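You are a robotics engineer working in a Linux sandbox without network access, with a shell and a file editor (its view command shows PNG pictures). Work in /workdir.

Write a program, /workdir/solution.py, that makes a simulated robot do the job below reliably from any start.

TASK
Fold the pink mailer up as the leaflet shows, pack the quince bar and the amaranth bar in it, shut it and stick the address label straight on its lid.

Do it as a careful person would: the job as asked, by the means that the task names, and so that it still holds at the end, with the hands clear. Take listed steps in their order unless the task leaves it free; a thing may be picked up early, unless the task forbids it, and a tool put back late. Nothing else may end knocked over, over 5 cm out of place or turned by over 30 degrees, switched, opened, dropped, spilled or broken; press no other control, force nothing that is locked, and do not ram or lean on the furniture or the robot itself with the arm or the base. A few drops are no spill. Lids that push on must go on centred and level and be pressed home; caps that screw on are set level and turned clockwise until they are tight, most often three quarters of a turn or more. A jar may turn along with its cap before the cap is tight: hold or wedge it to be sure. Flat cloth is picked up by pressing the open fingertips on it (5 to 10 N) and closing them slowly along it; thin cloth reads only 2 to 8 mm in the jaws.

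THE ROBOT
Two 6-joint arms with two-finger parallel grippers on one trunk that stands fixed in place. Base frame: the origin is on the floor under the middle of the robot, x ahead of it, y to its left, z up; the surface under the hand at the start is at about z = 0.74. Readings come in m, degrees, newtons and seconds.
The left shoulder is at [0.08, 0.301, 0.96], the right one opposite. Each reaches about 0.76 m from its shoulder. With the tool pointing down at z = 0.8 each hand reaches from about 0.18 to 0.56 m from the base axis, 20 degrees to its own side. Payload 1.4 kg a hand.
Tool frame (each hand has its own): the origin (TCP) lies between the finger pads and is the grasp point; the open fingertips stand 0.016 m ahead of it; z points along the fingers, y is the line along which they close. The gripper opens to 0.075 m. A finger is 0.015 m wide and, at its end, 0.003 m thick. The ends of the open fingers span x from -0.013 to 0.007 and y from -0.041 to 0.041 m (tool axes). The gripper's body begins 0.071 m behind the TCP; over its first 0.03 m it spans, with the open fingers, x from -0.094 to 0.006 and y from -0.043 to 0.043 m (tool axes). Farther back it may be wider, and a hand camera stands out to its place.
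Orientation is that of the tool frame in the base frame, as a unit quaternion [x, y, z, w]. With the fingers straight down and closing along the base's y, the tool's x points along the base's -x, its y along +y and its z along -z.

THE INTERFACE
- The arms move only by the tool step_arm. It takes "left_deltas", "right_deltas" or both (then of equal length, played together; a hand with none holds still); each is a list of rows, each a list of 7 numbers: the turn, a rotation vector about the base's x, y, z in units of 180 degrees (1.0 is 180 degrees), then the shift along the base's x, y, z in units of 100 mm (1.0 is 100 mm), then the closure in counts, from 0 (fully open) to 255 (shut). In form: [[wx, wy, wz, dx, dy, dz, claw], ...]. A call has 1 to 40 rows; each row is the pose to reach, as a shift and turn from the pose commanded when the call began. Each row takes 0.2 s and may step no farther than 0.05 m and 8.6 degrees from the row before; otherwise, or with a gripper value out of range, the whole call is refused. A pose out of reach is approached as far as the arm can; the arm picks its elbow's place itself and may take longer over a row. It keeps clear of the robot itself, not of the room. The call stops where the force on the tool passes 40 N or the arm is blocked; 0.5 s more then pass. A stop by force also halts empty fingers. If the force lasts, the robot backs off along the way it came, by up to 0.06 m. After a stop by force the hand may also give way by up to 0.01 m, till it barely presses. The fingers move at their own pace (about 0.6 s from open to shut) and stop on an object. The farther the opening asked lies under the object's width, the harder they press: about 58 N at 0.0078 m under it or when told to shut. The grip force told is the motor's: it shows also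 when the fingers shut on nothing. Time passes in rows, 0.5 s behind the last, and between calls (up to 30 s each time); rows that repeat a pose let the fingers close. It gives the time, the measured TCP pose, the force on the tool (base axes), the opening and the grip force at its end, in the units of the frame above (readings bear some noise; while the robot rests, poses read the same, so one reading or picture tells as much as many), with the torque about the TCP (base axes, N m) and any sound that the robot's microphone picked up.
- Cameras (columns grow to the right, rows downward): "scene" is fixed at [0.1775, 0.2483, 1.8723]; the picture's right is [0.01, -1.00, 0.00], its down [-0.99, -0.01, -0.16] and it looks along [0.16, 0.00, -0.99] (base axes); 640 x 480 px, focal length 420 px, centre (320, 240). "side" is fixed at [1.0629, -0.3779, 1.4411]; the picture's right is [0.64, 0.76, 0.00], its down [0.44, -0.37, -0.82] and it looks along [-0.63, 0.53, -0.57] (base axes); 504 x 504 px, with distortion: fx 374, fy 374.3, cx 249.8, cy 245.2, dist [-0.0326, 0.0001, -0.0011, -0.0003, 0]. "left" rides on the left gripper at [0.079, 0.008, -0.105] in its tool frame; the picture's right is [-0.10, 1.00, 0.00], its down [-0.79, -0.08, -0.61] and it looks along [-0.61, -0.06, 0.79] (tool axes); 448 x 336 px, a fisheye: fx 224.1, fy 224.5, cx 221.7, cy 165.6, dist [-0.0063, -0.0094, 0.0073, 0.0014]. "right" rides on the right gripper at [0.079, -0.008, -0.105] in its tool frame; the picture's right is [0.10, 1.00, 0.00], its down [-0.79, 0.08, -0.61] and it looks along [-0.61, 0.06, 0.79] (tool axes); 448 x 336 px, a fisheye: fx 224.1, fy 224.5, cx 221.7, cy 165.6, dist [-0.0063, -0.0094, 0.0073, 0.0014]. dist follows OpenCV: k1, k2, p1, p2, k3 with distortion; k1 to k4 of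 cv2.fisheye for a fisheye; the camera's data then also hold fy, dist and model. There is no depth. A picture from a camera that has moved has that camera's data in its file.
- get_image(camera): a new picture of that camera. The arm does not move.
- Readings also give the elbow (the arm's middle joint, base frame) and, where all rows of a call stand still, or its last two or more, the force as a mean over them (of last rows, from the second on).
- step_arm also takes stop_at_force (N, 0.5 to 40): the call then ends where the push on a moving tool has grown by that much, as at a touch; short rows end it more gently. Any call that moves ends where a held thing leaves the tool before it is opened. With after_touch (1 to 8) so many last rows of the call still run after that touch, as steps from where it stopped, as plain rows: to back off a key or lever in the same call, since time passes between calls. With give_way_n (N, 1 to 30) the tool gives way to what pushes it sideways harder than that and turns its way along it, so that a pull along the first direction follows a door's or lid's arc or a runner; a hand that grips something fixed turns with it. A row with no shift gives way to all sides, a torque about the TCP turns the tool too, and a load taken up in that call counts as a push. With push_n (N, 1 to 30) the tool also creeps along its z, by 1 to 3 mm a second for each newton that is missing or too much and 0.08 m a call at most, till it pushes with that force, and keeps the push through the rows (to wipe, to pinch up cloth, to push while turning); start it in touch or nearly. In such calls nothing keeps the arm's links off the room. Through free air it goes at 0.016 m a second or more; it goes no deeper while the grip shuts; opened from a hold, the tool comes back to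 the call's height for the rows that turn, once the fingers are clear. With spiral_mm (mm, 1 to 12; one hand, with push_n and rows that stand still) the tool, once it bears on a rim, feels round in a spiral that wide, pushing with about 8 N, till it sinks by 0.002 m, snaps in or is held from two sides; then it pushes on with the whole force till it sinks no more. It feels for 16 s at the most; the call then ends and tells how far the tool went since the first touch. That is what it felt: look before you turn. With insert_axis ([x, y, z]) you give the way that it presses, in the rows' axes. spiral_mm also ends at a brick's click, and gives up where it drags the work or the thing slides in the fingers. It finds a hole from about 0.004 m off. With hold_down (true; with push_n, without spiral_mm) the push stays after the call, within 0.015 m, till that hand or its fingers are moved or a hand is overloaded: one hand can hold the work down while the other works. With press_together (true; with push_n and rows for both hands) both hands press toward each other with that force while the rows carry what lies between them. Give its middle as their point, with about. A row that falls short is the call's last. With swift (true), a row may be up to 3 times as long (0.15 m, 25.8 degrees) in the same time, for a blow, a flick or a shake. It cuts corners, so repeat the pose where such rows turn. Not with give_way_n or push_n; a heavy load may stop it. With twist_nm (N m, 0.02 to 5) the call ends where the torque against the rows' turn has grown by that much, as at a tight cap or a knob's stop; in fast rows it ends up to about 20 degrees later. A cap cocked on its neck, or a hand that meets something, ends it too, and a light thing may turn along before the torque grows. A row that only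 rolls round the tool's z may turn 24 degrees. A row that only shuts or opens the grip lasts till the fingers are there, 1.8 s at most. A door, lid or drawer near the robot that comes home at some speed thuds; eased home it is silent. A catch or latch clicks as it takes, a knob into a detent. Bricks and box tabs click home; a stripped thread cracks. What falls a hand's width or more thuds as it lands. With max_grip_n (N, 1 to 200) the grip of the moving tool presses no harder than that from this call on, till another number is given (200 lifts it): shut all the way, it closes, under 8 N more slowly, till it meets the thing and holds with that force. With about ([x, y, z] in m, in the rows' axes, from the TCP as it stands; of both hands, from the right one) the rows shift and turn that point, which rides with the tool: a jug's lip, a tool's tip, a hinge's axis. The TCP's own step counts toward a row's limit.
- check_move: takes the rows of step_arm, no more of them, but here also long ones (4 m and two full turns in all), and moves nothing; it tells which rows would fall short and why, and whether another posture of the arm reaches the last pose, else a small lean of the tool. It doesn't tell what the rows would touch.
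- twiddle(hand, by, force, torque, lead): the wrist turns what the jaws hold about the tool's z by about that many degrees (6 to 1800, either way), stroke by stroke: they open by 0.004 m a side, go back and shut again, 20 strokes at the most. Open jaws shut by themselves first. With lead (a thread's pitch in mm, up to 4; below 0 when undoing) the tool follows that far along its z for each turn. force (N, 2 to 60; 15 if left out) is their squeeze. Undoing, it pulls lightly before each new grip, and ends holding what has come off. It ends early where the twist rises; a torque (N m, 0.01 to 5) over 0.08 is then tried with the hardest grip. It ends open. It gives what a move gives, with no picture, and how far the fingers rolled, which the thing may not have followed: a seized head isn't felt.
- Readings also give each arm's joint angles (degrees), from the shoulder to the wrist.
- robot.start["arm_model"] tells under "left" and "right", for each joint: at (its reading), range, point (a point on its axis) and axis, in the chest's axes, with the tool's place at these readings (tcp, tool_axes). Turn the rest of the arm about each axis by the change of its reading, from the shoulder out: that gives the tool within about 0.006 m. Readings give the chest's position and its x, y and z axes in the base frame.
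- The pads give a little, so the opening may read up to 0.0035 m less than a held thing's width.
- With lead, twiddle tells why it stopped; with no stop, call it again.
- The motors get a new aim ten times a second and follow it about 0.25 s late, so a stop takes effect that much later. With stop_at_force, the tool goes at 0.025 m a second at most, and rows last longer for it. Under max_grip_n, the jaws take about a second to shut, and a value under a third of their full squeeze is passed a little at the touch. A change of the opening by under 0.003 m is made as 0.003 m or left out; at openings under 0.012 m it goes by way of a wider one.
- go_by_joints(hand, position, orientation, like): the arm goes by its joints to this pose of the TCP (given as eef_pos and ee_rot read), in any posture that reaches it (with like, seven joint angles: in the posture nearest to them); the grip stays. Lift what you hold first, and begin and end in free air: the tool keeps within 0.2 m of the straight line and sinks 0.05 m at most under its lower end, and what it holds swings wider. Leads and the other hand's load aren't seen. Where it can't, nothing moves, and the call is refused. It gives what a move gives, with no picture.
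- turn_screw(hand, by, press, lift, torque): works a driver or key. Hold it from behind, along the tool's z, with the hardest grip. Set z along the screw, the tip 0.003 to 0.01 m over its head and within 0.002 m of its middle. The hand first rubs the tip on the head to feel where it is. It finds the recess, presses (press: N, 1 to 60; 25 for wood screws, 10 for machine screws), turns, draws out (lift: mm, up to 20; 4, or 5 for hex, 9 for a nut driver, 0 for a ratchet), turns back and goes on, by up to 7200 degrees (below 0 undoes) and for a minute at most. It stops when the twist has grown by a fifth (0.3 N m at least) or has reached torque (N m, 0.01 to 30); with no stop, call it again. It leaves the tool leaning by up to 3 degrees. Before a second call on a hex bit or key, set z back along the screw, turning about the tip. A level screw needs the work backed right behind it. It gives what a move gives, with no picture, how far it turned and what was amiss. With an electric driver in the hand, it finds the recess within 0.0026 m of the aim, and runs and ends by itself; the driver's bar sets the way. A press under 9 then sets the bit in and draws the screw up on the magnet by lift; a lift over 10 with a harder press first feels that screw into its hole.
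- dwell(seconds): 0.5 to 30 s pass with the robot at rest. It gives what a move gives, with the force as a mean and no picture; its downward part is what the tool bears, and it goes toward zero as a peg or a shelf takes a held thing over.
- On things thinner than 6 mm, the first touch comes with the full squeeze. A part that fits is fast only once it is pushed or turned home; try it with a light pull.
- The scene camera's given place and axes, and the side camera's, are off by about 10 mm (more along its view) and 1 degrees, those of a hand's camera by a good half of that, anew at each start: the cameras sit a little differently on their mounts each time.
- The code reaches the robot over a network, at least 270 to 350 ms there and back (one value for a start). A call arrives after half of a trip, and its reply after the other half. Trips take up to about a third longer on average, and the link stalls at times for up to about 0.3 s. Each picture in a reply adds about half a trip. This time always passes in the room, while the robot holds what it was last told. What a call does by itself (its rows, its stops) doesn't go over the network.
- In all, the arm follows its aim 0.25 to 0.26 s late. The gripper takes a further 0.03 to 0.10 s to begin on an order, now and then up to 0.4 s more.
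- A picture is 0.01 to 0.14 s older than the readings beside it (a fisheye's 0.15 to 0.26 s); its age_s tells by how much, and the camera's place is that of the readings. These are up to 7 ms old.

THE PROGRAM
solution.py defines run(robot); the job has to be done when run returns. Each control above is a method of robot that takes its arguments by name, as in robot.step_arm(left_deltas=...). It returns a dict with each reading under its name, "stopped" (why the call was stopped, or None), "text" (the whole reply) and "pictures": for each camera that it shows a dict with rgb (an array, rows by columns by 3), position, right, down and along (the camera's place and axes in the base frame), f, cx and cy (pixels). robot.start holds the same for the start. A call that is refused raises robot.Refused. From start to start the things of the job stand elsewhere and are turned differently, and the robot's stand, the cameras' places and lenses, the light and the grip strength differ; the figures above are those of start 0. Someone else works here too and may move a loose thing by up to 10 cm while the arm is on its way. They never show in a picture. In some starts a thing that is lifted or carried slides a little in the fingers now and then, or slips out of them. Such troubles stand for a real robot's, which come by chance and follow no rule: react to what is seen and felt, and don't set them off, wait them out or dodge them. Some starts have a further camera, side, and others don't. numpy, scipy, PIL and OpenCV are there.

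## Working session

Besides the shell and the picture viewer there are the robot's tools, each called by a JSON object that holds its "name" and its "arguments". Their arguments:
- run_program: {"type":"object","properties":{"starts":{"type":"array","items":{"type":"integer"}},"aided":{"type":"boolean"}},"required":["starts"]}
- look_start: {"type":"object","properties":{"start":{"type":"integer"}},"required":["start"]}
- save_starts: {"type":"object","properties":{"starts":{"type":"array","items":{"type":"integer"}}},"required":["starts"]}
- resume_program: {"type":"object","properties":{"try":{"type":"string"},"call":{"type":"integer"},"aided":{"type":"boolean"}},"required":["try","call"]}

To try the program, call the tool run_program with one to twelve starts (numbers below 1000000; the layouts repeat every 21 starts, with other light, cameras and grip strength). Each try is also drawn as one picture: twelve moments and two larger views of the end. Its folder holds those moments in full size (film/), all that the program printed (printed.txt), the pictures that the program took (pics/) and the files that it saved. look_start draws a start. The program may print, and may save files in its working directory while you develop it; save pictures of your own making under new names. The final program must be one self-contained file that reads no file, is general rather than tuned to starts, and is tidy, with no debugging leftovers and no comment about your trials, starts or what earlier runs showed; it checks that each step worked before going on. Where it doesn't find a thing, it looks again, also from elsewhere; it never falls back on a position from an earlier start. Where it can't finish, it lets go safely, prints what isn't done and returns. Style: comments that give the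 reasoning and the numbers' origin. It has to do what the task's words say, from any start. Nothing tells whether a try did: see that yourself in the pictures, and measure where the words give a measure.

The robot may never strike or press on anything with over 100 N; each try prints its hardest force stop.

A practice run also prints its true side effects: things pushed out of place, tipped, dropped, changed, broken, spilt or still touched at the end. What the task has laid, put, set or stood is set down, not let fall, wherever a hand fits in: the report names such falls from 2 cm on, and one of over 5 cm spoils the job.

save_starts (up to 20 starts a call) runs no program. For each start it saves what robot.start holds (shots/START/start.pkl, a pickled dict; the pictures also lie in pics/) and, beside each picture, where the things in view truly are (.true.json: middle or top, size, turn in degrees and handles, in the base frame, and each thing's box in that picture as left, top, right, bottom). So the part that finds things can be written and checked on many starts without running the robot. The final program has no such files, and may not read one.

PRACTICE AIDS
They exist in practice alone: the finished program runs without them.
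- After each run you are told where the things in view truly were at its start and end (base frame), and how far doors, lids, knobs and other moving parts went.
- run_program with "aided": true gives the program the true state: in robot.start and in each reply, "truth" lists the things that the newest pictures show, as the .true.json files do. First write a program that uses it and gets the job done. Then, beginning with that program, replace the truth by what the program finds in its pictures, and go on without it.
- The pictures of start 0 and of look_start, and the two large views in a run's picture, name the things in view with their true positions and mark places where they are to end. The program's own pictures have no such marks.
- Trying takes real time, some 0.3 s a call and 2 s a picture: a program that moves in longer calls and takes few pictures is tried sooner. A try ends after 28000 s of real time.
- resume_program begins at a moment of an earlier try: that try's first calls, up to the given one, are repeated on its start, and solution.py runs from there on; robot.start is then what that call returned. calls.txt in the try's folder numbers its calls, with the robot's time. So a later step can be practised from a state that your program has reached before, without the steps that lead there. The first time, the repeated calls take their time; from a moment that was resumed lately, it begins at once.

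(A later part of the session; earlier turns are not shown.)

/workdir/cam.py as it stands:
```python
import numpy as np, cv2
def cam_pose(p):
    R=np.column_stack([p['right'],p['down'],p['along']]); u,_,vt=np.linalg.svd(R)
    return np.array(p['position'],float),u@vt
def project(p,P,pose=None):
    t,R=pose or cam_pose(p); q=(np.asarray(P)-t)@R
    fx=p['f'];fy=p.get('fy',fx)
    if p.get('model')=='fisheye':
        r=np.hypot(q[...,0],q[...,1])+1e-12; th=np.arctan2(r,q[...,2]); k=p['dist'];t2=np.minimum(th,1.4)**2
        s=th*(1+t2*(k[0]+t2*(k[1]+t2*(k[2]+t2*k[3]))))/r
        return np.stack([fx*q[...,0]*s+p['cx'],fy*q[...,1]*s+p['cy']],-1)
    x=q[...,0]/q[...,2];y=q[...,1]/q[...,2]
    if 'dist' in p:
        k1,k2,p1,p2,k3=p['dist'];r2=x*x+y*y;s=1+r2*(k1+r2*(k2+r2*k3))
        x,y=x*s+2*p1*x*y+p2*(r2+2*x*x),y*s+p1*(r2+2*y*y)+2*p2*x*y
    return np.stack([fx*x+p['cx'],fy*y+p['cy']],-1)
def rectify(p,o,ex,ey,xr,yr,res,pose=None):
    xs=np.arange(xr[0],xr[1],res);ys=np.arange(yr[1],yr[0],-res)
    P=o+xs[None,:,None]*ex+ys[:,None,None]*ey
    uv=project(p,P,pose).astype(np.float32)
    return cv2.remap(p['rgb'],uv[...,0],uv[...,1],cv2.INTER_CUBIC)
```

{"name": "resume_program", "arguments": {"try": "013_start2", "call": 23, "aided": true}}

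```text
start 2: the program ran to its end; ended at 154 s after 29 calls; force stops 0; side effects: dulces box is still touched; picture: runs/021_start2/film.png
truly, at the start (base frame, m): pink mailer middle [0.375, -0.019, 0.741], turned -68.0 degrees; quince bar middle [0.354, 0.323, 0.75], turned 17.0 degrees; pink mailer inside top [0.378, -0.018, 0.743], turned -68.0 degrees; amaranth bar middle [0.543, 0.259, 0.749], turned -116.0 degrees; address label middle [0.458, -0.297, 0.815], turned -123.0 degrees; pink mailer front wall middle [0.296, -0.051, 0.741], turned to 0.0 degrees (shut 90.0, open 0.0); pink mailer right front ear middle [0.337, -0.15, 0.741], turned to -0.0 degrees (shut 90.0, open 0.0); pink mailer left inner wall middle [0.301, 0.163, 0.741], turned to -0.0 degrees (shut 90.0, open 0.0); pink mailer left wall top middle [0.315, 0.129, 0.741], turned to -0.0 degrees (shut 90.0, open 0.0); pink mailer right outer wall middle [0.421, -0.133, 0.741], turned to -0.0 degrees (shut 90.0, open 0.0); pink mailer left outer wall middle [0.329, 0.094, 0.741], turned to -0.0 degrees (shut 90.0, open 0.0); pink mailer right wall top middle [0.435, -0.167, 0.741], turned to -0.0 degrees (shut 90.0, open 0.0); pink mailer left back ear middle [0.412, 0.112, 0.741], turned to 0.0 degrees (shut 90.0, open 0.0); pink mailer left front ear middle [0.256, 0.049, 0.741], turned to -0.0 degrees (shut 90.0, open 0.0); pink mailer right inner wall middle [0.448, -0.201, 0.741], turned to -0.0 degrees (shut 90.0, open 0.0); pink mailer right back ear middle [0.493, -0.088, 0.741], turned to 0.0 degrees (shut 90.0, open 0.0)
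truly, at the end (base frame, m): pink mailer middle [0.4, 0.045, 0.741], turned -5.0 degrees; quince bar middle [0.356, 0.467, 0.75], turned 0.0 degrees; pink mailer inside top [0.4, 0.049, 0.743], turned -5.0 degrees; amaranth bar middle [0.49, 0.466, 0.749], turned -180.0 degrees; address label middle [0.458, -0.297, 0.815], turned -123.0 degrees; pink mailer front wall middle [0.392, -0.04, 0.741], turned to 0.0 degrees (shut 90.0, open 0.0); pink mailer back wall middle [0.408, 0.13, 0.747], turned to 9.1 degrees (shut 90.0, open 0.0); pink mailer right front ear middle [0.499, -0.049, 0.742], turned to 0.1 degrees (shut 90.0, open 0.0); pink mailer right outer wall middle [0.522, 0.034, 0.742], turned to 0.7 degrees (shut 90.0, open 0.0); pink mailer left outer wall middle [0.278, 0.056, 0.742], turned to 0.5 degrees (shut 90.0, open 0.0); pink mailer right back ear middle [0.515, 0.118, 0.747], turned to 0.2 degrees (shut 90.0, open 0.0); pink mailer left back ear middle [0.3, 0.138, 0.747], turned to 0.1 degrees (shut 90.0, open 0.0); pink mailer left front ear middle [0.285, -0.029, 0.742], turned to 0.0 degrees (shut 90.0, open 0.0); pink mailer lid middle [0.415, 0.212, 0.76], turned to -0.2 degrees (shut 90.0, open 0.0); pink mailer right wall top middle [0.559, 0.03, 0.742], turned to 0.1 degrees (shut 90.0, open 0.0); pink mailer left wall top middle [0.241, 0.059, 0.742], turned to 0.0 degrees (shut 90.0, open 0.0)
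truly, parts that move: pink mailer front wall turns from 90 (shut) to 0 (open) degrees: 0 at the start, -2.8 to 7.9 on the way, 0 at the end; pink mailer right front ear turns from 90 (shut) to 0 (open) degrees: -0 at the start, -0 to 0.1 on the way, 0.1 at the end; pink mailer left inner wall turns from 90 (shut) to 0 (open) degrees: -0 at the start, -0 to -0 on the way, 0 at the end; pink mailer left wall top turns from 90 (shut) to 0 (open) degrees: -0 at the start, -0 to 0.1 on the way, 0 at the end; pink mailer right outer wall turns from 90 (shut) to 0 (open) degrees: -0 at the start, -0 to 3.9 on the way, 0.7 at the end; pink mailer left outer wall turns from 90 (shut) to 0 (open) degrees: -0 at the start, -0 to 1.3 on the way, 0.5 at the end; pink mailer right wall top turns from 90 (shut) to 0 (open) degrees: -0 at the start, -0 to 0.2 on the way, 0.1 at the end; pink mailer left back ear turns from 90 (shut) to 0 (open) degrees: 0 at the start, 0 to 0.1 on the way, 0.1 at the end
```

```bash
cd /workdir; cut -c1-150 $(ls -d runs/* | tail -1)/log.txt
```

```text
#27 hold l [22, 70, 0] e[-3, -2, -4] F[1, 1, 21] r [-102, -566, 214] e[1, -4, 4] F[0, 0, 0]  ([0.4, 0.029], -6.0, 0)
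9 60 9 0.08
#30 edge l [21, 68, 0] e[-4, -4, -3] F[0, 7, 20] r [28, -87, 4] e[-2, 0, -1] F[-2, -7, 2]  ([0.4, 0.029], -6.0, 0)
#31 arc l [21, 68, 0] e[-4, -4, -3] F[0, 6, 20] r [28, -60, 95] e[-2, 0, -2] F[-5, -9, 2] back=29 front=8 Router=4 ([0.401, 0.035], -6.0, 29)
#32 off l [22, 70, 0] e[-3, -2, -4] F[1, 0, 21] r [30, -98, 98] e[0, -4, 2] F[5, 3, 0] back=5 ([0.4, 0.029], -6.0, 5)
9 60 12 0.08
#35 edge l [22, 67, 1] e[-3, -5, -3] F[-1, 8, 19] r [30, -83, 6] e[0, 4, 0] F[-2, -10, 4] back=3 ([0.4, 0.028], -6.0, 3)
#36 arc l [22, 68, 1] e[-3, -4, -3] F[-1, 7, 20] r [30, -53, 96] e[0, 7, -1] F[-2, -7, 1] back=33 front=7 Router=4 ([0.401, 0.037], -6.0, 33)
#37 off l [22, 71, 0] e[-3, -1, -3] F[-1, 0, 19] r [30, -98, 98] e[0, -3, 1] F[6, 4, -1] back=7 Router=1 Louter=1 ([0.4, 0.029], -6.0, 7)
#38 prop l [22, 71, 0] e[-3, -1, -3] F[1, 2, 18] r [31, -116, 9] e[1, -21, -11] F[-3, -12, 2] back=4 front=-3 Router=1 ([0.4, 0.029], -5.0, 4)
#39 free l [23, 72, 42] e[-2, 0, -1] F[1, 0, -1] r [29, -101, 20] e[-1, -6, 0] F[-3, -1, 2] front=-2 back=8 ([0.4, 0.045], -5.0, 8)
#41 base l [-3, 29, 0] e[-3, -1, -3] F[2, -1, 23] r [30, -101, 21] e[0, -6, 1] F[-2, 0, 1] back=9 ([0.4, 0.045], -5.0, 0)
#42 to 55 l [-3, 29, 0] e[-3, -1, -3] F[2, 0, 23] r [30, -87, 44] e[0, -3, 2] F[0, -1, -1] back=9 ([0.4, 0.045], -5.0, 0)
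#43 off r [32, -114, 16] e[2, -2, 3] F[0, 0, 1] back=9 ([0.4, 0.045], -5.0, 0)
#44 to 75 l [-3, 29, 0] e[-3, -1, -3] F[2, 0, 22] r [30, -70, 52] e[0, -2, 2] F[5, 1, -4] back=9 ([0.4, 0.045], -5.0, 0)
#45 off r [31, -106, 32] e[1, -2, 2] F[-1, 1, 2] back=9 ([0.4, 0.045], -5.0, 0)
#46 to 90 l [-3, 29, 0] e[-3, -1, -3] F[2, -1, 22] r [30, -57, 55] e[0, -3, 3] F[-3, -3, 1] back=9 ([0.4, 0.045], -5.0, 0)
#47 off r [31, -98, 43] e[1, -3, 3] F[0, 0, 1] back=9 ([0.4, 0.045], -5.0, 0)
#48 to 105 l [-3, 29, 0] e[-3, -1, -3] F[2, 1, 22] r [29, -44, 53] e[-1, -3, 3] F[3, 0, 1] back=9 ([0.4, 0.045], -5.0, 0)
#49 off r [30, -85, 49] e[0, -2, 2] F[1, 1, 0] back=9 ([0.4, 0.045], -5.0, 0)
#50 to 115 l [-3, 29, 0] e[-3, -1, -3] F[2, 1, 22] r [30, -35, 50] e[0, -3, 3] F[-3, -1, 0] back=9 ([0.4, 0.045], -5.0, 0)
#51 off r [31, -78, 50] e[1, -3, 0] F[5, 2, -3] back=9 ([0.4, 0.045], -5.0, 0)
#52 20s r [31, -78, 51] e[1, -3, 1] F[1, 1, -1] back=9 ([0.4, 0.045], -5.0, 0)
```

```bash
cd /workdir && ls && wc -l *.py && cat lib.py && cat steps.py
```

```text
__pycache__
cal_2.pkl
calib.py
cam.py
kin.py
lib.py
model.py
mont.py
opt.py
pics
runs
shape.py
shots
solution.py
start0
steps.py
tmp
   75 calib.py
   21 cam.py
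   64 kin.py
  177 lib.py
  109 model.py
   14 mont.py
   39 opt.py
   40 shape.py
   20 solution.py
  109 steps.py
  668 total
import numpy as np, cv2, pickle
from kin import *
np.set_printoptions(suppress=True,precision=4,linewidth=200)
def print(*a):
    with open('log.txt','a') as f: f.write(' '.join(map(str,a))+'\n')
HANDS=('left','right')
def tool(az,tilt=0,roll=0):
    """fingers lean by tilt toward azimuth az (deg); camera on the back/low side at roll 0"""
    e=np.array([np.cos(np.radians(az)),np.sin(np.radians(az)),0]);t=np.radians(tilt)
    z=-Z*np.cos(t)+e*np.sin(t); x=-e*np.cos(t)-Z*np.sin(t)
    return frame(z,x)@rot(Z,roll)
def rv(R): return np.degrees(Rot.from_matrix(R).as_rotvec())
class Bot:
    def __init__(s,robot):
        s.r=robot; s.last=robot.start; s.n=0
        if 'left_eef_pos' not in s.last: s.last=robot.dwell(seconds=0.5)
        s.cmd={h:s.pose(h) for h in HANDS}
        s.claw={h:(0 if s.last[h+'_width']>0.07 else 255 if s.last[h+'_gripper_force']>5 else int(255*(1-s.last[h+'_width']/0.075))) for h in HANDS}
    def pose(s,h):
        return np.array(s.last[h+'_eef_pos']),Rot.from_quat(s.last[h+'_ee_rot']).as_matrix()
    def force(s,h): return np.array(s.last.get(h+'_mean force',s.last[h+'_wrist_force']))
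    def rows(s,paths,**kw):
        """paths: hand -> list of (p,R,claw) absolute command poses"""
        n=max(len(v) for v in paths.values())
        for k in range(0,n,40):
            a={};end={}
            for h,v in paths.items():
                v=(v+[v[-1]]*n)[:n][k:k+40]; p0,R0=s.cmd[h]
                a[h+'_deltas']=[[*map(float,rv(R@R0.T)/180),*map(float,(p-p0)*10),int(round(c))] for p,R,c in v]
                end[h]=v[-1]
            s.last=s.r.step_arm(**a,**kw)
            for h in paths:
                s.cmd[h]=end[h][:2]; s.claw[h]=end[h][2]
            pickle.dump([(h,s.cmd[h],s.pose(h),s.last[h+'_wrist_force'],s.last[h+'_torque']) for h in paths],open('data.pkl','ab'))
            odd=[k+': '+str(v) for k,v in s.last.items() if not k.startswith(('left_','right_','chest')) and 'joints allow' not in k and not k.startswith('stop') and k not in ('stopped','text','time','truth','pictures')]
            if odd: print('  note:',odd)
            if s.last['stopped'] or 'out of reach' in s.last['text']:
                if s.last['stopped']: print('  stopped:',s.last['stopped'][:90])
                for h in paths: s.cmd[h]=s.pose(h)
                return False
        return True
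    def line(s,h,pts,v=0.1,w=35):
        """pts: list of (p,R,claw) with None=keep"""
        p0,R0=s.cmd[h];c0=s.claw[h];out=[]
        for q in pts:
            q=list(q)+[None]*3
            p=p0 if q[0] is None else np.array(q[0],float);R=R0 if q[1] is None else q[1];c=c0 if q[2] is None else q[2]
            d=rv(R@R0.T)
            n=max(1,int(np.ceil(max(np.linalg.norm(p-p0)/(v*.2),np.linalg.norm(d)/(w*.2),abs(c-c0)/64))))
            for k in range(1,n+1):
                t=k/n; out.append((p0+(p-p0)*t,Rot.from_rotvec(np.radians(d*t)).as_matrix()@R0,c0+(c-c0)*t))
            p0,R0,c0=p,R,c
        return out
    def go(s,h,*pts,v=0.1,w=35,**kw):
        return s.rows({h:s.line(h,pts,v,w)},**kw)
    def go2(s,l,r,v=0.1,w=35,**kw):
        return s.rows({'left':s.line('left',l,v,w),'right':s.line('right',r,v,w)},**kw)
    def show(s,tag='',hands=HANDS):
        for h in hands:
            p,R=s.pose(h)
            print(tag,h[0],'p',p,'err',((p-s.cmd[h][0])*1000).round(1),rv(R@s.cmd[h][1].T).round(1),'F',s.force(h).round(1),'w',s.last[h+'_width'])
    def pic(s,cam,name=None):
        r=s.r.get_image(camera=cam); p=r['pictures'][cam]; s.truth=r.get('truth')
        if name:
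            cv2.imwrite(f'{name}.png',p['rgb'][...,::-1]); pickle.dump((p,{k:v for k,v in s.last.items() if k!='pictures'},s.truth),open(f'{name}.pkl','wb'))
        return p
    def angles(s,tag=''):
        T=s.last.get('truth') or []
        print(tag,{t['name'][12:]:t['now'] for t in T if abs(t.get('now',0))>0.5},[(t['centre'],t['yaw'],t['tilt']) for t in T if t['name']=='pink mailer'])

def az(a): return np.array([np.cos(np.radians(a)),np.sin(np.radians(a)),0])
def lean(a,tilt,cam):
    """fingers lean toward azimuth a by tilt; before leaning the camera stands toward azimuth cam"""
    return rot(np.cross(az(a),Z),tilt)@frame(-Z,az(cam))
def tcp(tip,R,y=0.0):
    return np.array(tip)-R@np.array([0,y,0.016])
class Box:
    def __init__(s,T):
        m=[t for t in T if t['name']=='pink mailer'][0]; i=[t for t in T if t['name']=='pink mailer inside'][0]
        s.c=np.array([*m['centre'][:2],0.74]); s.yaw=m['yaw']
        if (np.array(i['top'])-m['centre'])@az(s.yaw+90)<0: s.yaw+=180
    def __call__(s,x,y,z=0): return s.c+az(s.yaw)*x+az(s.yaw+90)*y+Z*z

from calib import *
TIP=np.array([0.001,0,0.016])
class TBot(Bot):
    """works on fingertip points in true coordinates"""
    def __init__(s,robot,cal=None):
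        super().__init__(robot); s.C=Calib()
        if cal: s.C.arm,s.C.scene,s.st=pickle.load(open(cal,'rb'))
        s.goal={h:s.tip(h) for h in HANDS}
    def tip(s,h):
        p,R=s.C.true(h,s.pose(h)); return p+R@TIP,R
    def B(s,x,y,z=0): return box_pose(s.st)[0]+box_pose(s.st)[1]@np.array([x,y,z])/1000
    def inB(s,p): return (p-box_pose(s.st)[0])@box_pose(s.st)[1]*1000
    def RB(s,a,tilt,cam): return lean(a+s.st['yaw'],tilt,cam+s.st['yaw'])
    def mv(s,left=None,right=None,v=0.1,w=35,**kw):
        paths={};ends={}
        for h,pts in (('left',left),('right',right)):
            if not pts: continue
            keep=s.cmd[h]; s.cmd[h]=s.goal[h]; L=s.line(h,pts,v,w); s.cmd[h]=keep
            ends[h]=L[-1][:2]
            paths[h]=[(*s.C.read(h,(p-R@TIP,R)),c) for p,R,c in L]
            m=min(margin(h,p,R) for p,R,c in paths[h])
            if m<4: print('  low margin',h,round(m))
        ok=s.rows(paths,**kw)
        for h in paths: s.goal[h]=ends[h] if ok else s.tip(h)
        return ok
    def say(s,tag='',hands=HANDS):
        T=s.last.get('truth') or []; m=[t for t in T if t['name']=='pink mailer']
        out=[f"{h[0]} {s.inB(s.tip(h)[0]).round(0).astype(int).tolist()} e{(s.inB(s.tip(h)[0])-s.inB(s.goal[h][0])).round(0).astype(int).tolist()} F{(s.force(h)@box_pose(s.st)[1]).round(0).astype(int).tolist()}" for h in hands]
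        ang={t['name'][12:].replace('left ','L').replace('right ','R').replace(' wall',''):round(t['now']) for t in T if abs(t.get('now',0))>1}
        snd=[f'{k}:{v}' for k,v in s.last.items() if 'sound' in k or 'hear' in k]
        print(f"#{s.ncall}",tag,*out,' '.join(f'{k}={v}' for k,v in ang.items()),*snd,[(t['centre'][:2],t['yaw'],t['tilt']) for t in m][0] if m else '')
class Counted:
    def __init__(s,r): s._r=r; s.start=r.start; s.Refused=r.Refused; s.n=0
    def __getattr__(s,k):
        def f(**kw): s.n+=1; return getattr(s._r,k)(**kw)
        return f
TBot.ncall=property(lambda s:getattr(s.r,'n',0))
def sc(a): return np.cos(np.radians(a)),np.sin(np.radians(a))

def fit_state(views,st,free,reaches=(12,8,5,3,3),sd=None):
    """views: [(pic,pose)]; fits the named entries of st to the silhouettes"""
    unit_=np.array([1e-3 if k in 'xy' else 1. for k in free]); x0=np.array([st.get(k,0) for k in free])/unit_; x=x0.copy()
    sd=np.array([30. if k in 'xy' else 20. for k in free])
    S=lambda x:{**st,**dict(zip(free,x*unit_))}
    for reach in reaches:
        obs=[]
        for pic,pose in views:
            nm,loc,n,u=silhouette(pic,pose,S(x)); d=find_edges(pic,u,n,reach); ok=~np.isnan(d)
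            obs.append((pic,pose,nm[ok],loc[ok],n[ok],u[ok]+n[ok]*d[ok,None]))
        f=lambda x:np.concatenate([((project(pic,world_points(S(x),nm,loc),pose)-tg)*n).sum(1) for pic,pose,nm,loc,n,tg in obs]+[(x-x0)/sd*reach/6])
        x,r,H=gauss_newton(f,x,reach/6,2)
    return S(x),len(r)-len(x),np.median(abs(r))
def truth_pose(b):
    T=b.truth or []; m=[t for t in T if t['name']=='pink mailer']
    return (m[0]['centre'][:2],m[0]['yaw'],m[0]['tilt']) if m else None
def relook(b,free=('x','y','yaw'),name=None,reaches=(12,8,5,3,3)):
    pic=b.pic('scene',name); st,n,res=fit_state([(pic,b.C.camera('scene',pic))],b.st,free,reaches); b.st=st
    ang={t['name'][12:].replace('left ','L').replace('right ','R').replace(' wall',''):round(t['now']) for t in b.truth or [] if abs(t.get('now',0))>1}
    print(f'#{b.ncall} look',{k:round(float(st[k]),4 if k in 'xy' else 1) for k in free},n,round(res,2),'T',truth_pose(b),ang)
def save(b,name): pickle.dump((b.st,b.cmd,b.claw,b.goal,b.ncall),open(name+'.state','wb')); print('saved',name,'at call',b.ncall)
def load(b,path): b.st,b.cmd,b.claw,b.goal,b.r.n=pickle.load(open(path,'rb'))

STIFF=np.array([220,260,170,14,16,11.])
def loaded(h,p,R,F,at):
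    """the pose to command so that the point `at` pushes with F while the tool stays at (p,R)"""
    if not np.any(F): return p,R
    q=ik(h,p,R); A,P,_,_=chain(h,q)
    return chain(h,q+np.degrees(np.cross(A,at-P)@F/STIFF))[2:]
def _mv(s,left=None,right=None,v=0.1,w=40,**kw):
    if not hasattr(s,'F'): s.F={h:np.zeros(3) for h in HANDS}
    paths={};ends={}
    for h,pts in (('left',left),('right',right)):
        if not pts: continue
        now=(*s.goal[h],s.claw[h],s.F[h]); L=[]
        for q in pts:
            q=[a if b is None else b for a,b in zip(now,list(q)+[None]*3)]; q[0]=np.array(q[0],float); q[3]=np.array(q[3],float)
            d=rv(q[1]@now[1].T)
            n=max(1,int(np.ceil(max(np.linalg.norm(q[0]-now[0])/(v*.2),np.linalg.norm(d)/(w*.2),abs(q[2]-now[2])/64,np.linalg.norm(q[3]-now[3])/3)-1e-6)))
            for t in np.arange(1,n+1)/n:
                p,c,F=[now[i]+(q[i]-now[i])*t for i in (0,2,3)]; R=Rot.from_rotvec(np.radians(d*t)).as_matrix()@now[1]
                L.append((*loaded(h,*s.C.read(h,(p-R@TIP,R)),F,p),c))
            now=q
        ends[h]=now; last=s.cmd[h]; paths[h]=[]
        for p,R,c in L:
            d=rv(R@last[1].T); n=int(max(np.linalg.norm(p-last[0])/.049,np.linalg.norm(d)/8.5))+1
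            paths[h]+=[(last[0]+(p-last[0])*t,Rot.from_rotvec(np.radians(d*t)).as_matrix()@last[1],c) for t in np.arange(1,n+1)/n]; last=(p,R)
        m=min(margin(h,p,R) for p,R,c in paths[h])
        if m<2: print('  low margin',h,round(m))
    ok=s.rows(paths,**kw)
    for h in paths: s.goal[h]=tuple(ends[h][:2]) if ok else s.tip(h); s.F[h]=ends[h][3]*ok
    return ok
TBot.mv=_mv
TBot.V=lambda s,x,y,z:box_pose(s.st)[1]@np.array([x,y,z],float)
O=np.zeros(3)
from lib import *
from shape import *
PARK={"left":(np.array([0.24,0.52,0.95]),tool(50,5)),"right":(np.array([0.24,-0.52,0.95]),tool(-50,5))}
def heading(h,p): return np.degrees(np.arctan2(p[1]-0.3*SIDE[h],p[0]-0.06))
def natural(h,p,least=0,need=12):
    """most upright tool pose that reaches p"""
    for t in range(least,50,3):
        R=tool(heading(h,p),t); q=ik(h,p-R@TIP,R)
        if q is not None and min((q-LIM[:,0]).min(),(LIM[:,1]-q).min())>need and q[2]<150: return R,t
    return None,99
def low(R,opening=0):
    """how far the fingertip point must stand over a surface for the lowest corner to touch it"""
    return -min((R@(np.array([x,y,0.016])-TIP))[2] for x in (-.005,.007) for y in (-.003-opening/2,.003+opening/2))
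def park(b,*hands,up=0.06):
    hands=hands or HANDS
    if up: b.mv(**{h:[(b.goal[h][0]+Z*up,)] for h in hands},v=0.15)
    b.mv(**{h:swing(b,h,*PARK[h]) for h in hands},v=0.24,w=42)
def swing(b,h,p,R,claw=None):
    p0,R0=b.goal[h]; q0,q1=ik(h,p0-R0@TIP,R0),ik(h,p-R@TIP,R); out=[]
    n=int(max(np.linalg.norm(p-p0)/.035,np.linalg.norm(rv(R@R0.T))/6.5))+1
    for t in np.linspace(0,1,n+1)[1:]:
        _,_,c,M=chain(h,q0+(q1-q0)*t); c=c+M@TIP; c[2]=max(c[2],p0[2]+(p[2]-p0[2])*t); out.append((c,M,claw))
    return out
NOOKS=[(( 131.8, 53),( 1, 1)),(( 131.8,-53),( 1,-1)),((-131.8,-53),(-1,-1)),((-131.8, 53),(-1, 1)),((73,213),(1,.75)),((-73,213),(-1,.75))]
PAIRS=[(0,2),(1,3)]
def nook(pose,i,gap):
    p=(np.array(NOOKS[i][0])+gap*np.array(NOOKS[i][1]))/1000
    return np.array([pose[0],pose[1],TABLE])+rot(Z,pose[2])@[*p,0]
def blank_path(st,goal):
    hub=lambda yaw:(rot(Z,yaw)@[0,.045,0])[:2]
    c0=np.array([st['x'],st['y']])+hub(st['yaw']); c1=np.array(goal[:2])+hub(goal[2]); turn=(goal[2]-st['yaw']+180)%360-180
    P=[(c,st['yaw']) for c in np.linspace(c0,c1,int(np.linalg.norm(c1-c0)/.01)+2)]+[(c1,st['yaw']+a) for a in np.linspace(0,turn,int(abs(turn)/4)+2)]
    return [(*(c-hub(a)),a) for c,a in P]
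def cage_stroke(b,goal,edge=0.26):
    path=blank_path(b.st,goal); best=None
    for pair in PAIRS:
        for i,j in (pair,pair[::-1]):
            n=0; cost=0; off=[False,False]
            for k,pose in enumerate(path):
                l,r=nook(pose,i,7),nook(pose,j,7); d=l-r
                if abs(np.degrees(np.arctan2(d[0],d[1])))>72: break
                t=max(natural('left',l)[1],natural('right',r)[1])
                if t>25 or min(l[0],r[0])<0.24: break
                now=[p[0]<edge+0.015 for p in (l,r)]
                if any(o and not w for o,w in zip(off,now)): break
                off=now; n=k+1; cost=max(cost,t)
            if n and (best is None or n-cost/100>best[0]): best=(n-cost/100,n,i,j)
    _,n,i,j=best; path=path[:n]; idx={'left':i,'right':j}; print('stroke',best,np.round(path[-1],3))
    def wp(h,pose,gap,z):
        p=nook(pose,idx[h],gap); R=tool(heading(h,p),tilt[h]); return (p+Z*(z/1000+low(R)),R,255)
    tilt={h:max(natural(h,nook(q,idx[h],18))[1] for q in path) for h in HANDS}
    b.mv(**{h:[wp(h,path[0],18,100),wp(h,path[0],18,8)] for h in HANDS},v=0.15)
    b.mv(**{h:[wp(h,path[0],18,-3)] for h in HANDS},v=0.01); b.say('down')
    b.mv(**{h:[wp(h,q,2,-3) for q in path] for h in HANDS},v=0.06); b.say('moved')
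    b.mv(**{h:[wp(h,path[-1],20,-1),wp(h,path[-1],20,15)] for h in HANDS},v=0.04)
    park(b); b.st.update(zip(('x','y','yaw'),path[-1])); relook(b,reaches=(20,20,12,8,5,3,3))
def hold(b,h,p,R,depth=6):
    b.mv(**{h:swing(b,h,p+Z*0.1,R,255)+[(p+Z*(0.008+low(R)),)]},v=0.2,w=42)
    b.mv(**{h:[(p+Z*(low(R)-depth/1000),)]},v=0.012)
def resync(b,poses):
    for h,(p,R) in poses.items():
        b.goal[h]=(np.array(p),R); b.cmd[h]=b.C.read(h,(p-R@TIP,R))
def arc(hinge,n,r,A,off=(0,0)):
    """box points (mm) on an arc about a hinge point; n: horizontal direction of the flat panel"""
    return [np.array([*hinge,0.])+np.array([*n,0])*(r*sc(a)[0]+off[0])+Z*(r*sc(a)[1]+off[1]) for a in A]
def W(b,pts): return [(b.B(*p),) for p in pts]
def claw_of(mm): return int(round(255*(1-mm/75)))
def pad(R,opening):
    """from the middle of the fingertips to the lower finger's end, on its pad side"""
    return -np.sign(R[2,1])*R[:,1]*opening/2000
def edge_lift(b,h,hinge,n,L,R,opening=0,top=45,pre=14,probe=False):
    z0=low(R,opening/1000)*1000+pad(R,opening)[2]*1000; o=pad(R,opening); half=0 if opening else 3
    W=lambda pts:[(b.B(*p)-o,) for p in pts]; p=lambda d,z:b.B(*(np.array([*hinge,0.])+np.array([*n,0])*d+Z*z))-o
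    b.mv(**{h:swing(b,h,p(L+15,60),R,claw_of(opening))+[(p(L+15,z0+7),)]},v=0.2,w=42)
    b.mv(**{h:[(p(L+15,z0-3),)]},v=0.01)
    b.mv(**{h:[(p(L+half-pre,z0-3),)]},v=0.03); b.say('edge',[h])
    b.mv(**{h:W(arc(hinge,n,L-pre,(1,3,6,10,15),(half,z0)))},v=0.02); b.say('arc',[h])
    if probe: b.mv(**{h:W(arc(hinge,n,L+15,[10],(half,z0)))},v=0.05); return
    b.mv(**{h:W(arc(hinge,n,L-pre,range(20,top+1,5),(half,z0)))},v=0.04); b.say('arc',[h])
    b.mv(**{h:W(arc(hinge,n,L+12,[top,top-15],(half,z0)))},v=0.05); b.say('off',[h])
def angle(b,name):
    m=[t['now'] for t in b.last.get('truth') or [] if t['name']=='pink mailer '+name]
    return m[0] if m else None
def hold(b,h,p,R,N=20):
    b.mv(**{h:swing(b,h,p+Z*0.1,R,255)+[(p+Z*(0.008+low(R)),)]},v=0.2,w=42)
    b.mv(**{h:[(p+Z*(low(R)-.001),),(None,None,None,-Z*N)]},v=0.012)
def probe(b,h,hinge,n,L,R,opening,N,name,A=(4,8,12),down=5,pic=None):
    z0=low(R,opening/1000)*1000+pad(R,opening)[2]*1000; o=pad(R,opening); half=0 if opening else 3
    p=lambda d,z:b.B(*(np.array([*hinge,0.])+np.array([*n,0])*d+Z*z))-o; u=-b.V(*n,0)
    b.mv(**{h:[(p(L+12,18),R,claw_of(opening),O),(p(L+12,z0+4),)]},v=0.08)
    b.mv(**{h:[(p(L+12,z0),),(None,None,None,-Z*down)]},v=0.012)
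    b.mv(**{h:[(p(L+half,z0),None,None,-Z*down+u*3),(None,None,None,-Z*down+u*N)]},v=0.03); out=[]
    rd=lambda:f"{(b.inB(b.tip(h)[0]+o)[:2]-hinge)@n-L:.1f},{b.inB(b.tip(h)[0]+o)[2]-z0:.1f} F{(b.force(h)@box_pose(b.st)[1])[:2]@n:.0f},{b.force(h)[2]:.0f}"
    out.append(rd())
    for a in A:
        c,s=sc(a); b.mv(**{h:[(p(L*c+half,z0+L*s),None,None,N*(u*c-Z*s))]},v=0.02); out.append(rd()+f" a={angle(b,name)}")
    b.mv(**{h:[(None,None,None,O),(p(L+12,max(18,L*s)),)]},v=0.08)
    return ' | '.join(out)
def strut(b,h,hinge,n,L,R,opening,N,A,down=7,v=0.03,back=0.6):
    g=[k for k in HANDS if k!=h][0]; F0=b.F[g].copy()
    z0=low(R,opening/1000)*1000+pad(R,opening)[2]*1000; o=pad(R,opening); half=0 if opening else 3
    p=lambda d,z:b.B(*(np.array([*hinge,0.])+np.array([*n,0])*d+Z*z))-o; u=-b.V(*n,0)
    b.mv(**{h:swing(b,h,p(L+14,50),R,claw_of(opening))+[(p(L+14,z0+6),)]},v=0.2)
    b.mv(**{h:[(p(L+14,z0),),(None,None,None,-Z*down)]},v=0.012)
    b.mv(**{h:[(p(L+half,z0),None,None,-Z*down+u*3),(None,None,None,-Z*down+u*N)],g:[(None,None,None,F0-u*N*back)]},v=0.03); b.say('edge')
    for part in A:
        b.mv(**{h:[(p(L*sc(a)[0]+half,z0+L*sc(a)[1]),None,None,N*(u*sc(a)[0]-Z*sc(a)[1])) for a in part]},v=v); b.say('arc')
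    b.mv(**{h:[(None,None,None,O),(b.goal[h][0]-u*0.035,)],g:[(None,None,None,F0)]},v=0.08); b.say('off')
def unhold(b,h,up=0.05): b.mv(**{h:[(None,None,None,O),(b.goal[h][0]+Z*up,)]},v=0.08)
```

```bash
cd /workdir && cat model.py && cat solution.py
```

```text
import numpy as np, cv2
from kin import *
from cam import *
TABLE=0.74; CARD=0.003
def _mirror(pts): return [(-x,y) for x,y in pts]
def _sym(pts): return pts+_mirror(pts)[::-1]
EAR=[(85,54),(128,54.5),(131.8,58),(131.8,101.5),(106,115.5),(85,117)]
WING=[(77,120.5),(88,121.5),(98,125),(115,138),(127,151),(136,162),(136,190),(77,211.5)]
# name: parent, hinge point (mm), hinge axis, outline (mm)
PANELS={'base':(None,(0,0),X,_sym([(88.3,-51.5),(88.3,51.5)])),
 'front':('base',(0,-51.5),-X,_sym([(0,-107.7),(5.5,-109.2),(9.5,-113.2),(11,-118.7),(85,-118.7),(85,-51.5)])[:-1]),
 'back':('base',(0,51.5),X,_sym([(85,51.5),(85,119.4)])),
 'lid':('back',(0,119.4),X,_sym([(77,119.4),(77,218.9)])),
 'tuck':('lid',(0,218.9),X,_sym([(73,218.9),(73,260),(70.3,270),(63,277.3),(53,280)]))}
for _n,_s in (('L',-1),('R',1)):
    _m=lambda pts:[(_s*x,y) for x,y in pts]
    PANELS['outer'+_n]=('base',(_s*88.3,0),-_s*Y,_m([(88.3,-53),(156.4,-53),(156.4,53),(88.3,53)]))
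    PANELS['top'+_n]=('outer'+_n,(_s*156.4,0),-_s*Y,_m([(156.4,-48),(163,-48),(163,48),(156.4,48)]))
    PANELS['inner'+_n]=('top'+_n,(_s*163,0),-_s*Y,_m([(163,-48),(228.2,-46),(228.2,46),(163,48)]))
    PANELS['fear'+_n]=('front',(_s*85,0),-_s*Y,_m([(x,-y) for x,y in EAR]))
    PANELS['bear'+_n]=('back',(_s*85,0),-_s*Y,_m(EAR))
    PANELS['wing'+_n]=('lid',(_s*77,0),-_s*Y,_m(WING))
def _samples(poly,step=6):
    poly=np.array(poly,float)
    if np.sum(poly[:,0]*np.roll(poly[:,1],-1)-poly[:,1]*np.roll(poly[:,0],-1))<0: poly=poly[::-1]
    P,T=[],[]
    for a,b in zip(poly,np.roll(poly,-1,0)):
        L=np.linalg.norm(b-a); n=max(1,int(round(L/step)))
        for k in range(n): P.append(a+(b-a)*(k+.5)/n); T.append((b-a)/L)
    return np.c_[np.array(P)/1000,np.zeros(len(P))],np.c_[T,np.zeros(len(T))]
SAMPLES={k:_samples(v[3]) for k,v in PANELS.items()}
def panel_poses(st):
    out={}
    for k,(par,h,ax,_) in PANELS.items():
        if par is None: out[k]=(rot(Z,st['yaw']),np.array([st['x'],st['y'],TABLE+CARD/2+st.get('z',0)])); continue
        R,t=out[par]; a=st.get(k,0); h=np.array([*h,0])/1000
        r=rot(ax,a) if a else np.eye(3)
        out[k]=(R@r,t+R@(h-r@h))
    return out
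def draw_mask(pic,pose,st,sc=2):
    h,w=pic['rgb'].shape[:2]; m=np.zeros((h*sc,w*sc),np.uint8)
    for k,(R,t) in panel_poses(st).items():
        for dz in (-CARD/2,CARD/2):
            poly=np.array(PANELS[k][3],float)/1000
            d=np.concatenate([np.linspace(a,b,max(1,int(np.linalg.norm(b-a)/.012)),endpoint=False) for a,b in zip(poly,np.roll(poly,-1,0))])
            uv=project(pic,np.c_[d,np.full(len(d),dz)]@R.T+t,pose)
            cv2.fillPoly(m,[np.round((np.clip(uv,-2000,2000)*sc+(sc-1)/2)*8).astype(np.int32)],1,shift=3)
    return m
def classify(pic):
    if 'pink' not in pic:
        f=cv2.GaussianBlur(pic['rgb'].astype(np.float32),(0,0),0.7); s=f.sum(2)+30
        r,g,b=f[...,0],f[...,1],f[...,2]
        pic['f32']=f
        pic['pink']=((r-g)/s>0.045)&((b-g)/s>-0.025)&(s>190)
        pic['open']=(((g-r)/s>0.03)&((g-b)/s>0.015))|(((r-g)/s>0.1)&((b-g)/s<-0.03))
    return pic
def silhouette(pic,pose,st):
    """model points on the outline as seen: panel names, local points, image normals"""
    m=draw_mask(pic,pose,st); h,w=pic['rgb'].shape[:2]; names,loc,nor,uvs=[],[],[],[]
    for k,(R,t) in panel_poses(st).items():
        P,T=SAMPLES[k]
        pr=lambda Q:project(pic,Q@R.T+t,pose)
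        u=pr(P); tn=pr(P+T*1e-3)-u; tn/=np.linalg.norm(tn,axis=1,keepdims=True)+1e-9
        n=np.c_[tn[:,1],-tn[:,0]]
        n*=np.sign(((pr(P+np.cross(T,Z)*1e-3)-u)*n).sum(1))[:,None]
        P=P+np.sign(((pr(P+Z*1e-3)-u)*n).sum(1))[:,None]*Z*CARD/2
        u=pr(P); ok=(u[:,0]>3)&(u[:,0]<w-4)&(u[:,1]>3)&(u[:,1]<h-4)
        for d in (1.5,4):
            o=np.round((u+n*d)*2+.5).astype(int)
            ok&=m[np.clip(o[:,1],0,2*h-1),np.clip(o[:,0],0,2*w-1)]==0
        names+=[k]*ok.sum(); loc.append(P[ok]); nor.append(n[ok]); uvs.append(u[ok])
    return np.array(names),np.concatenate(loc),np.concatenate(nor),np.concatenate(uvs)
def find_edges(pic,u,n,reach):
    """signed distance along n to nearest pink->open change; nan where none"""
    classify(pic)
    if len(u)==0: return np.zeros(0)
    ts=np.arange(-reach-5,reach+5.01,0.5); q=(u[:,None]+ts[None,:,None]*n[:,None]).astype(np.float32)
    get=lambda im,i=cv2.INTER_NEAREST:cv2.remap(im,q[...,0],q[...,1],i)
    pk=get(pic['pink'].astype(np.uint8))>0; op=get(pic['open'].astype(np.uint8))>0; col=get(pic['f32'],cv2.INTER_LINEAR)
    i=np.arange(10,len(ts)-10)
    c=pk[:,i]&~pk[:,i+1]&pk[:,i-4]&(op[:,i+4]|op[:,i+6])&~pk[:,i+5]
    cost=np.where(c,np.abs(ts[i]),1e9); j=i[cost.argmin(1)]; found=cost.min(1)<1e8
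    w=col[np.arange(len(u))[:,None],j[:,None]+np.arange(-6,7)]
    a,b=w[:,0],w[:,-1]; d=a-b
    al=np.clip(((w-b[:,None])*d[:,None]).sum(2)/((d*d).sum(1)[:,None]+1e-6),0,1)
    return np.where(found,ts[j]-3+0.5*(al.sum(1)-0.5),np.nan)
def world_points(st,names,loc):
    P=np.empty_like(loc)
    for k,(R,t) in panel_poses(st).items():
        i=names==k
        if i.any(): P[i]=loc[i]@R.T+t
    return P
def overlay(pic,pose,st,sc=2):
    im=cv2.resize(pic['rgb'][...,::-1],None,fx=sc,fy=sc,interpolation=cv2.INTER_CUBIC)
    for k,(R,t) in panel_poses(st).items():
        for u in project(pic,SAMPLES[k][0]@R.T+t,pose):
            cv2.circle(im,tuple(np.round(np.clip(u,-999,2000)*sc+(sc-1)/2).astype(int).tolist()),1,(255,255,0),-1)
    return im
def fingertips(pics,guess):
    """pixel of each open finger's end, from pictures of one hand camera"""
    g=np.max([p['rgb'].max(2) for p in pics],0).astype(np.float32); out=[]
    for u0,v0 in guess:
        x0,y0=int(u0)-22,int(v0)-22; s=4
        w=cv2.resize(g[y0:y0+60,x0:x0+45],None,fx=s,fy=s,interpolation=cv2.INTER_LINEAR)
        lo,hi=np.percentile(w,4),np.median(w[:30*s])
        n,lab,stt,_=cv2.connectedComponentsWithStats((w<(lo+hi)/2).astype(np.uint8))
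        k=1+np.argmax(stt[1:,4]); top=stt[k,1]; xs=np.nonzero(lab[top+2*s]==k)[0]
        out.append([x0+(xs.mean()+.5)/s-.5,y0+top/s-.5])
    return np.array(out)
import sys; sys.path.insert(0,'/workdir')
from steps import *
def run(robot):
    b=TBot(Counted(robot),'/workdir/cal_2.pkl'); B=b.B
    load(b,'/workdir/runs/013_start2/B.state'); park(b,up=0.03)
    hold(b,'left',B(25,72,3),b.RB(-60,15,180),17); b.say('hold')
    h='right'; n=(0,-1)
    for t,op,N,v in ((9,60,9,.08),(9,60,12,.08),(10,0,12,.08),(25,30,12,.08),(9,60,15,.05)):
        print(t,op,N,v)
        strut(b,h,(30,51.5),n,168,b.RB(90,t,180),op,N,[(1,3,6,9,12,15,18,21,24,27,30,33)],v=v,down=9)
        if angle(b,'back wall')>5: break
    else: return
    R=b.RB(86,45,180); H=(30,-51.5)
    b.mv(right=[(B(30,-150,30),R,255),(B(30,-150,20),),(B(30,-95,20),)],v=0.06); b.say('prop')
    unhold(b,'left',0.04); b.say('free')
    b.mv(left=[(B(0,30,45),b.RB(-50,8,180))]); b.mv(left=[(B(0,30,3),),(None,None,None,-Z*17)],v=0.02); b.say('base')
    for a0,a1 in ((25,55),(40,75),(55,90),(65,105),(80,115)):
        b.mv(right=W(b,arc(H,n,52,range(a0,a1+1,5),(3,0))),v=0.05); b.say(f'to {a1}')
        b.mv(right=W(b,arc(H,n,52,[a1-20,a1-40],(10,0))),v=0.05); b.say('off',[h])
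    b.last=b.r.dwell(seconds=20); b.say('20s',[h])
```

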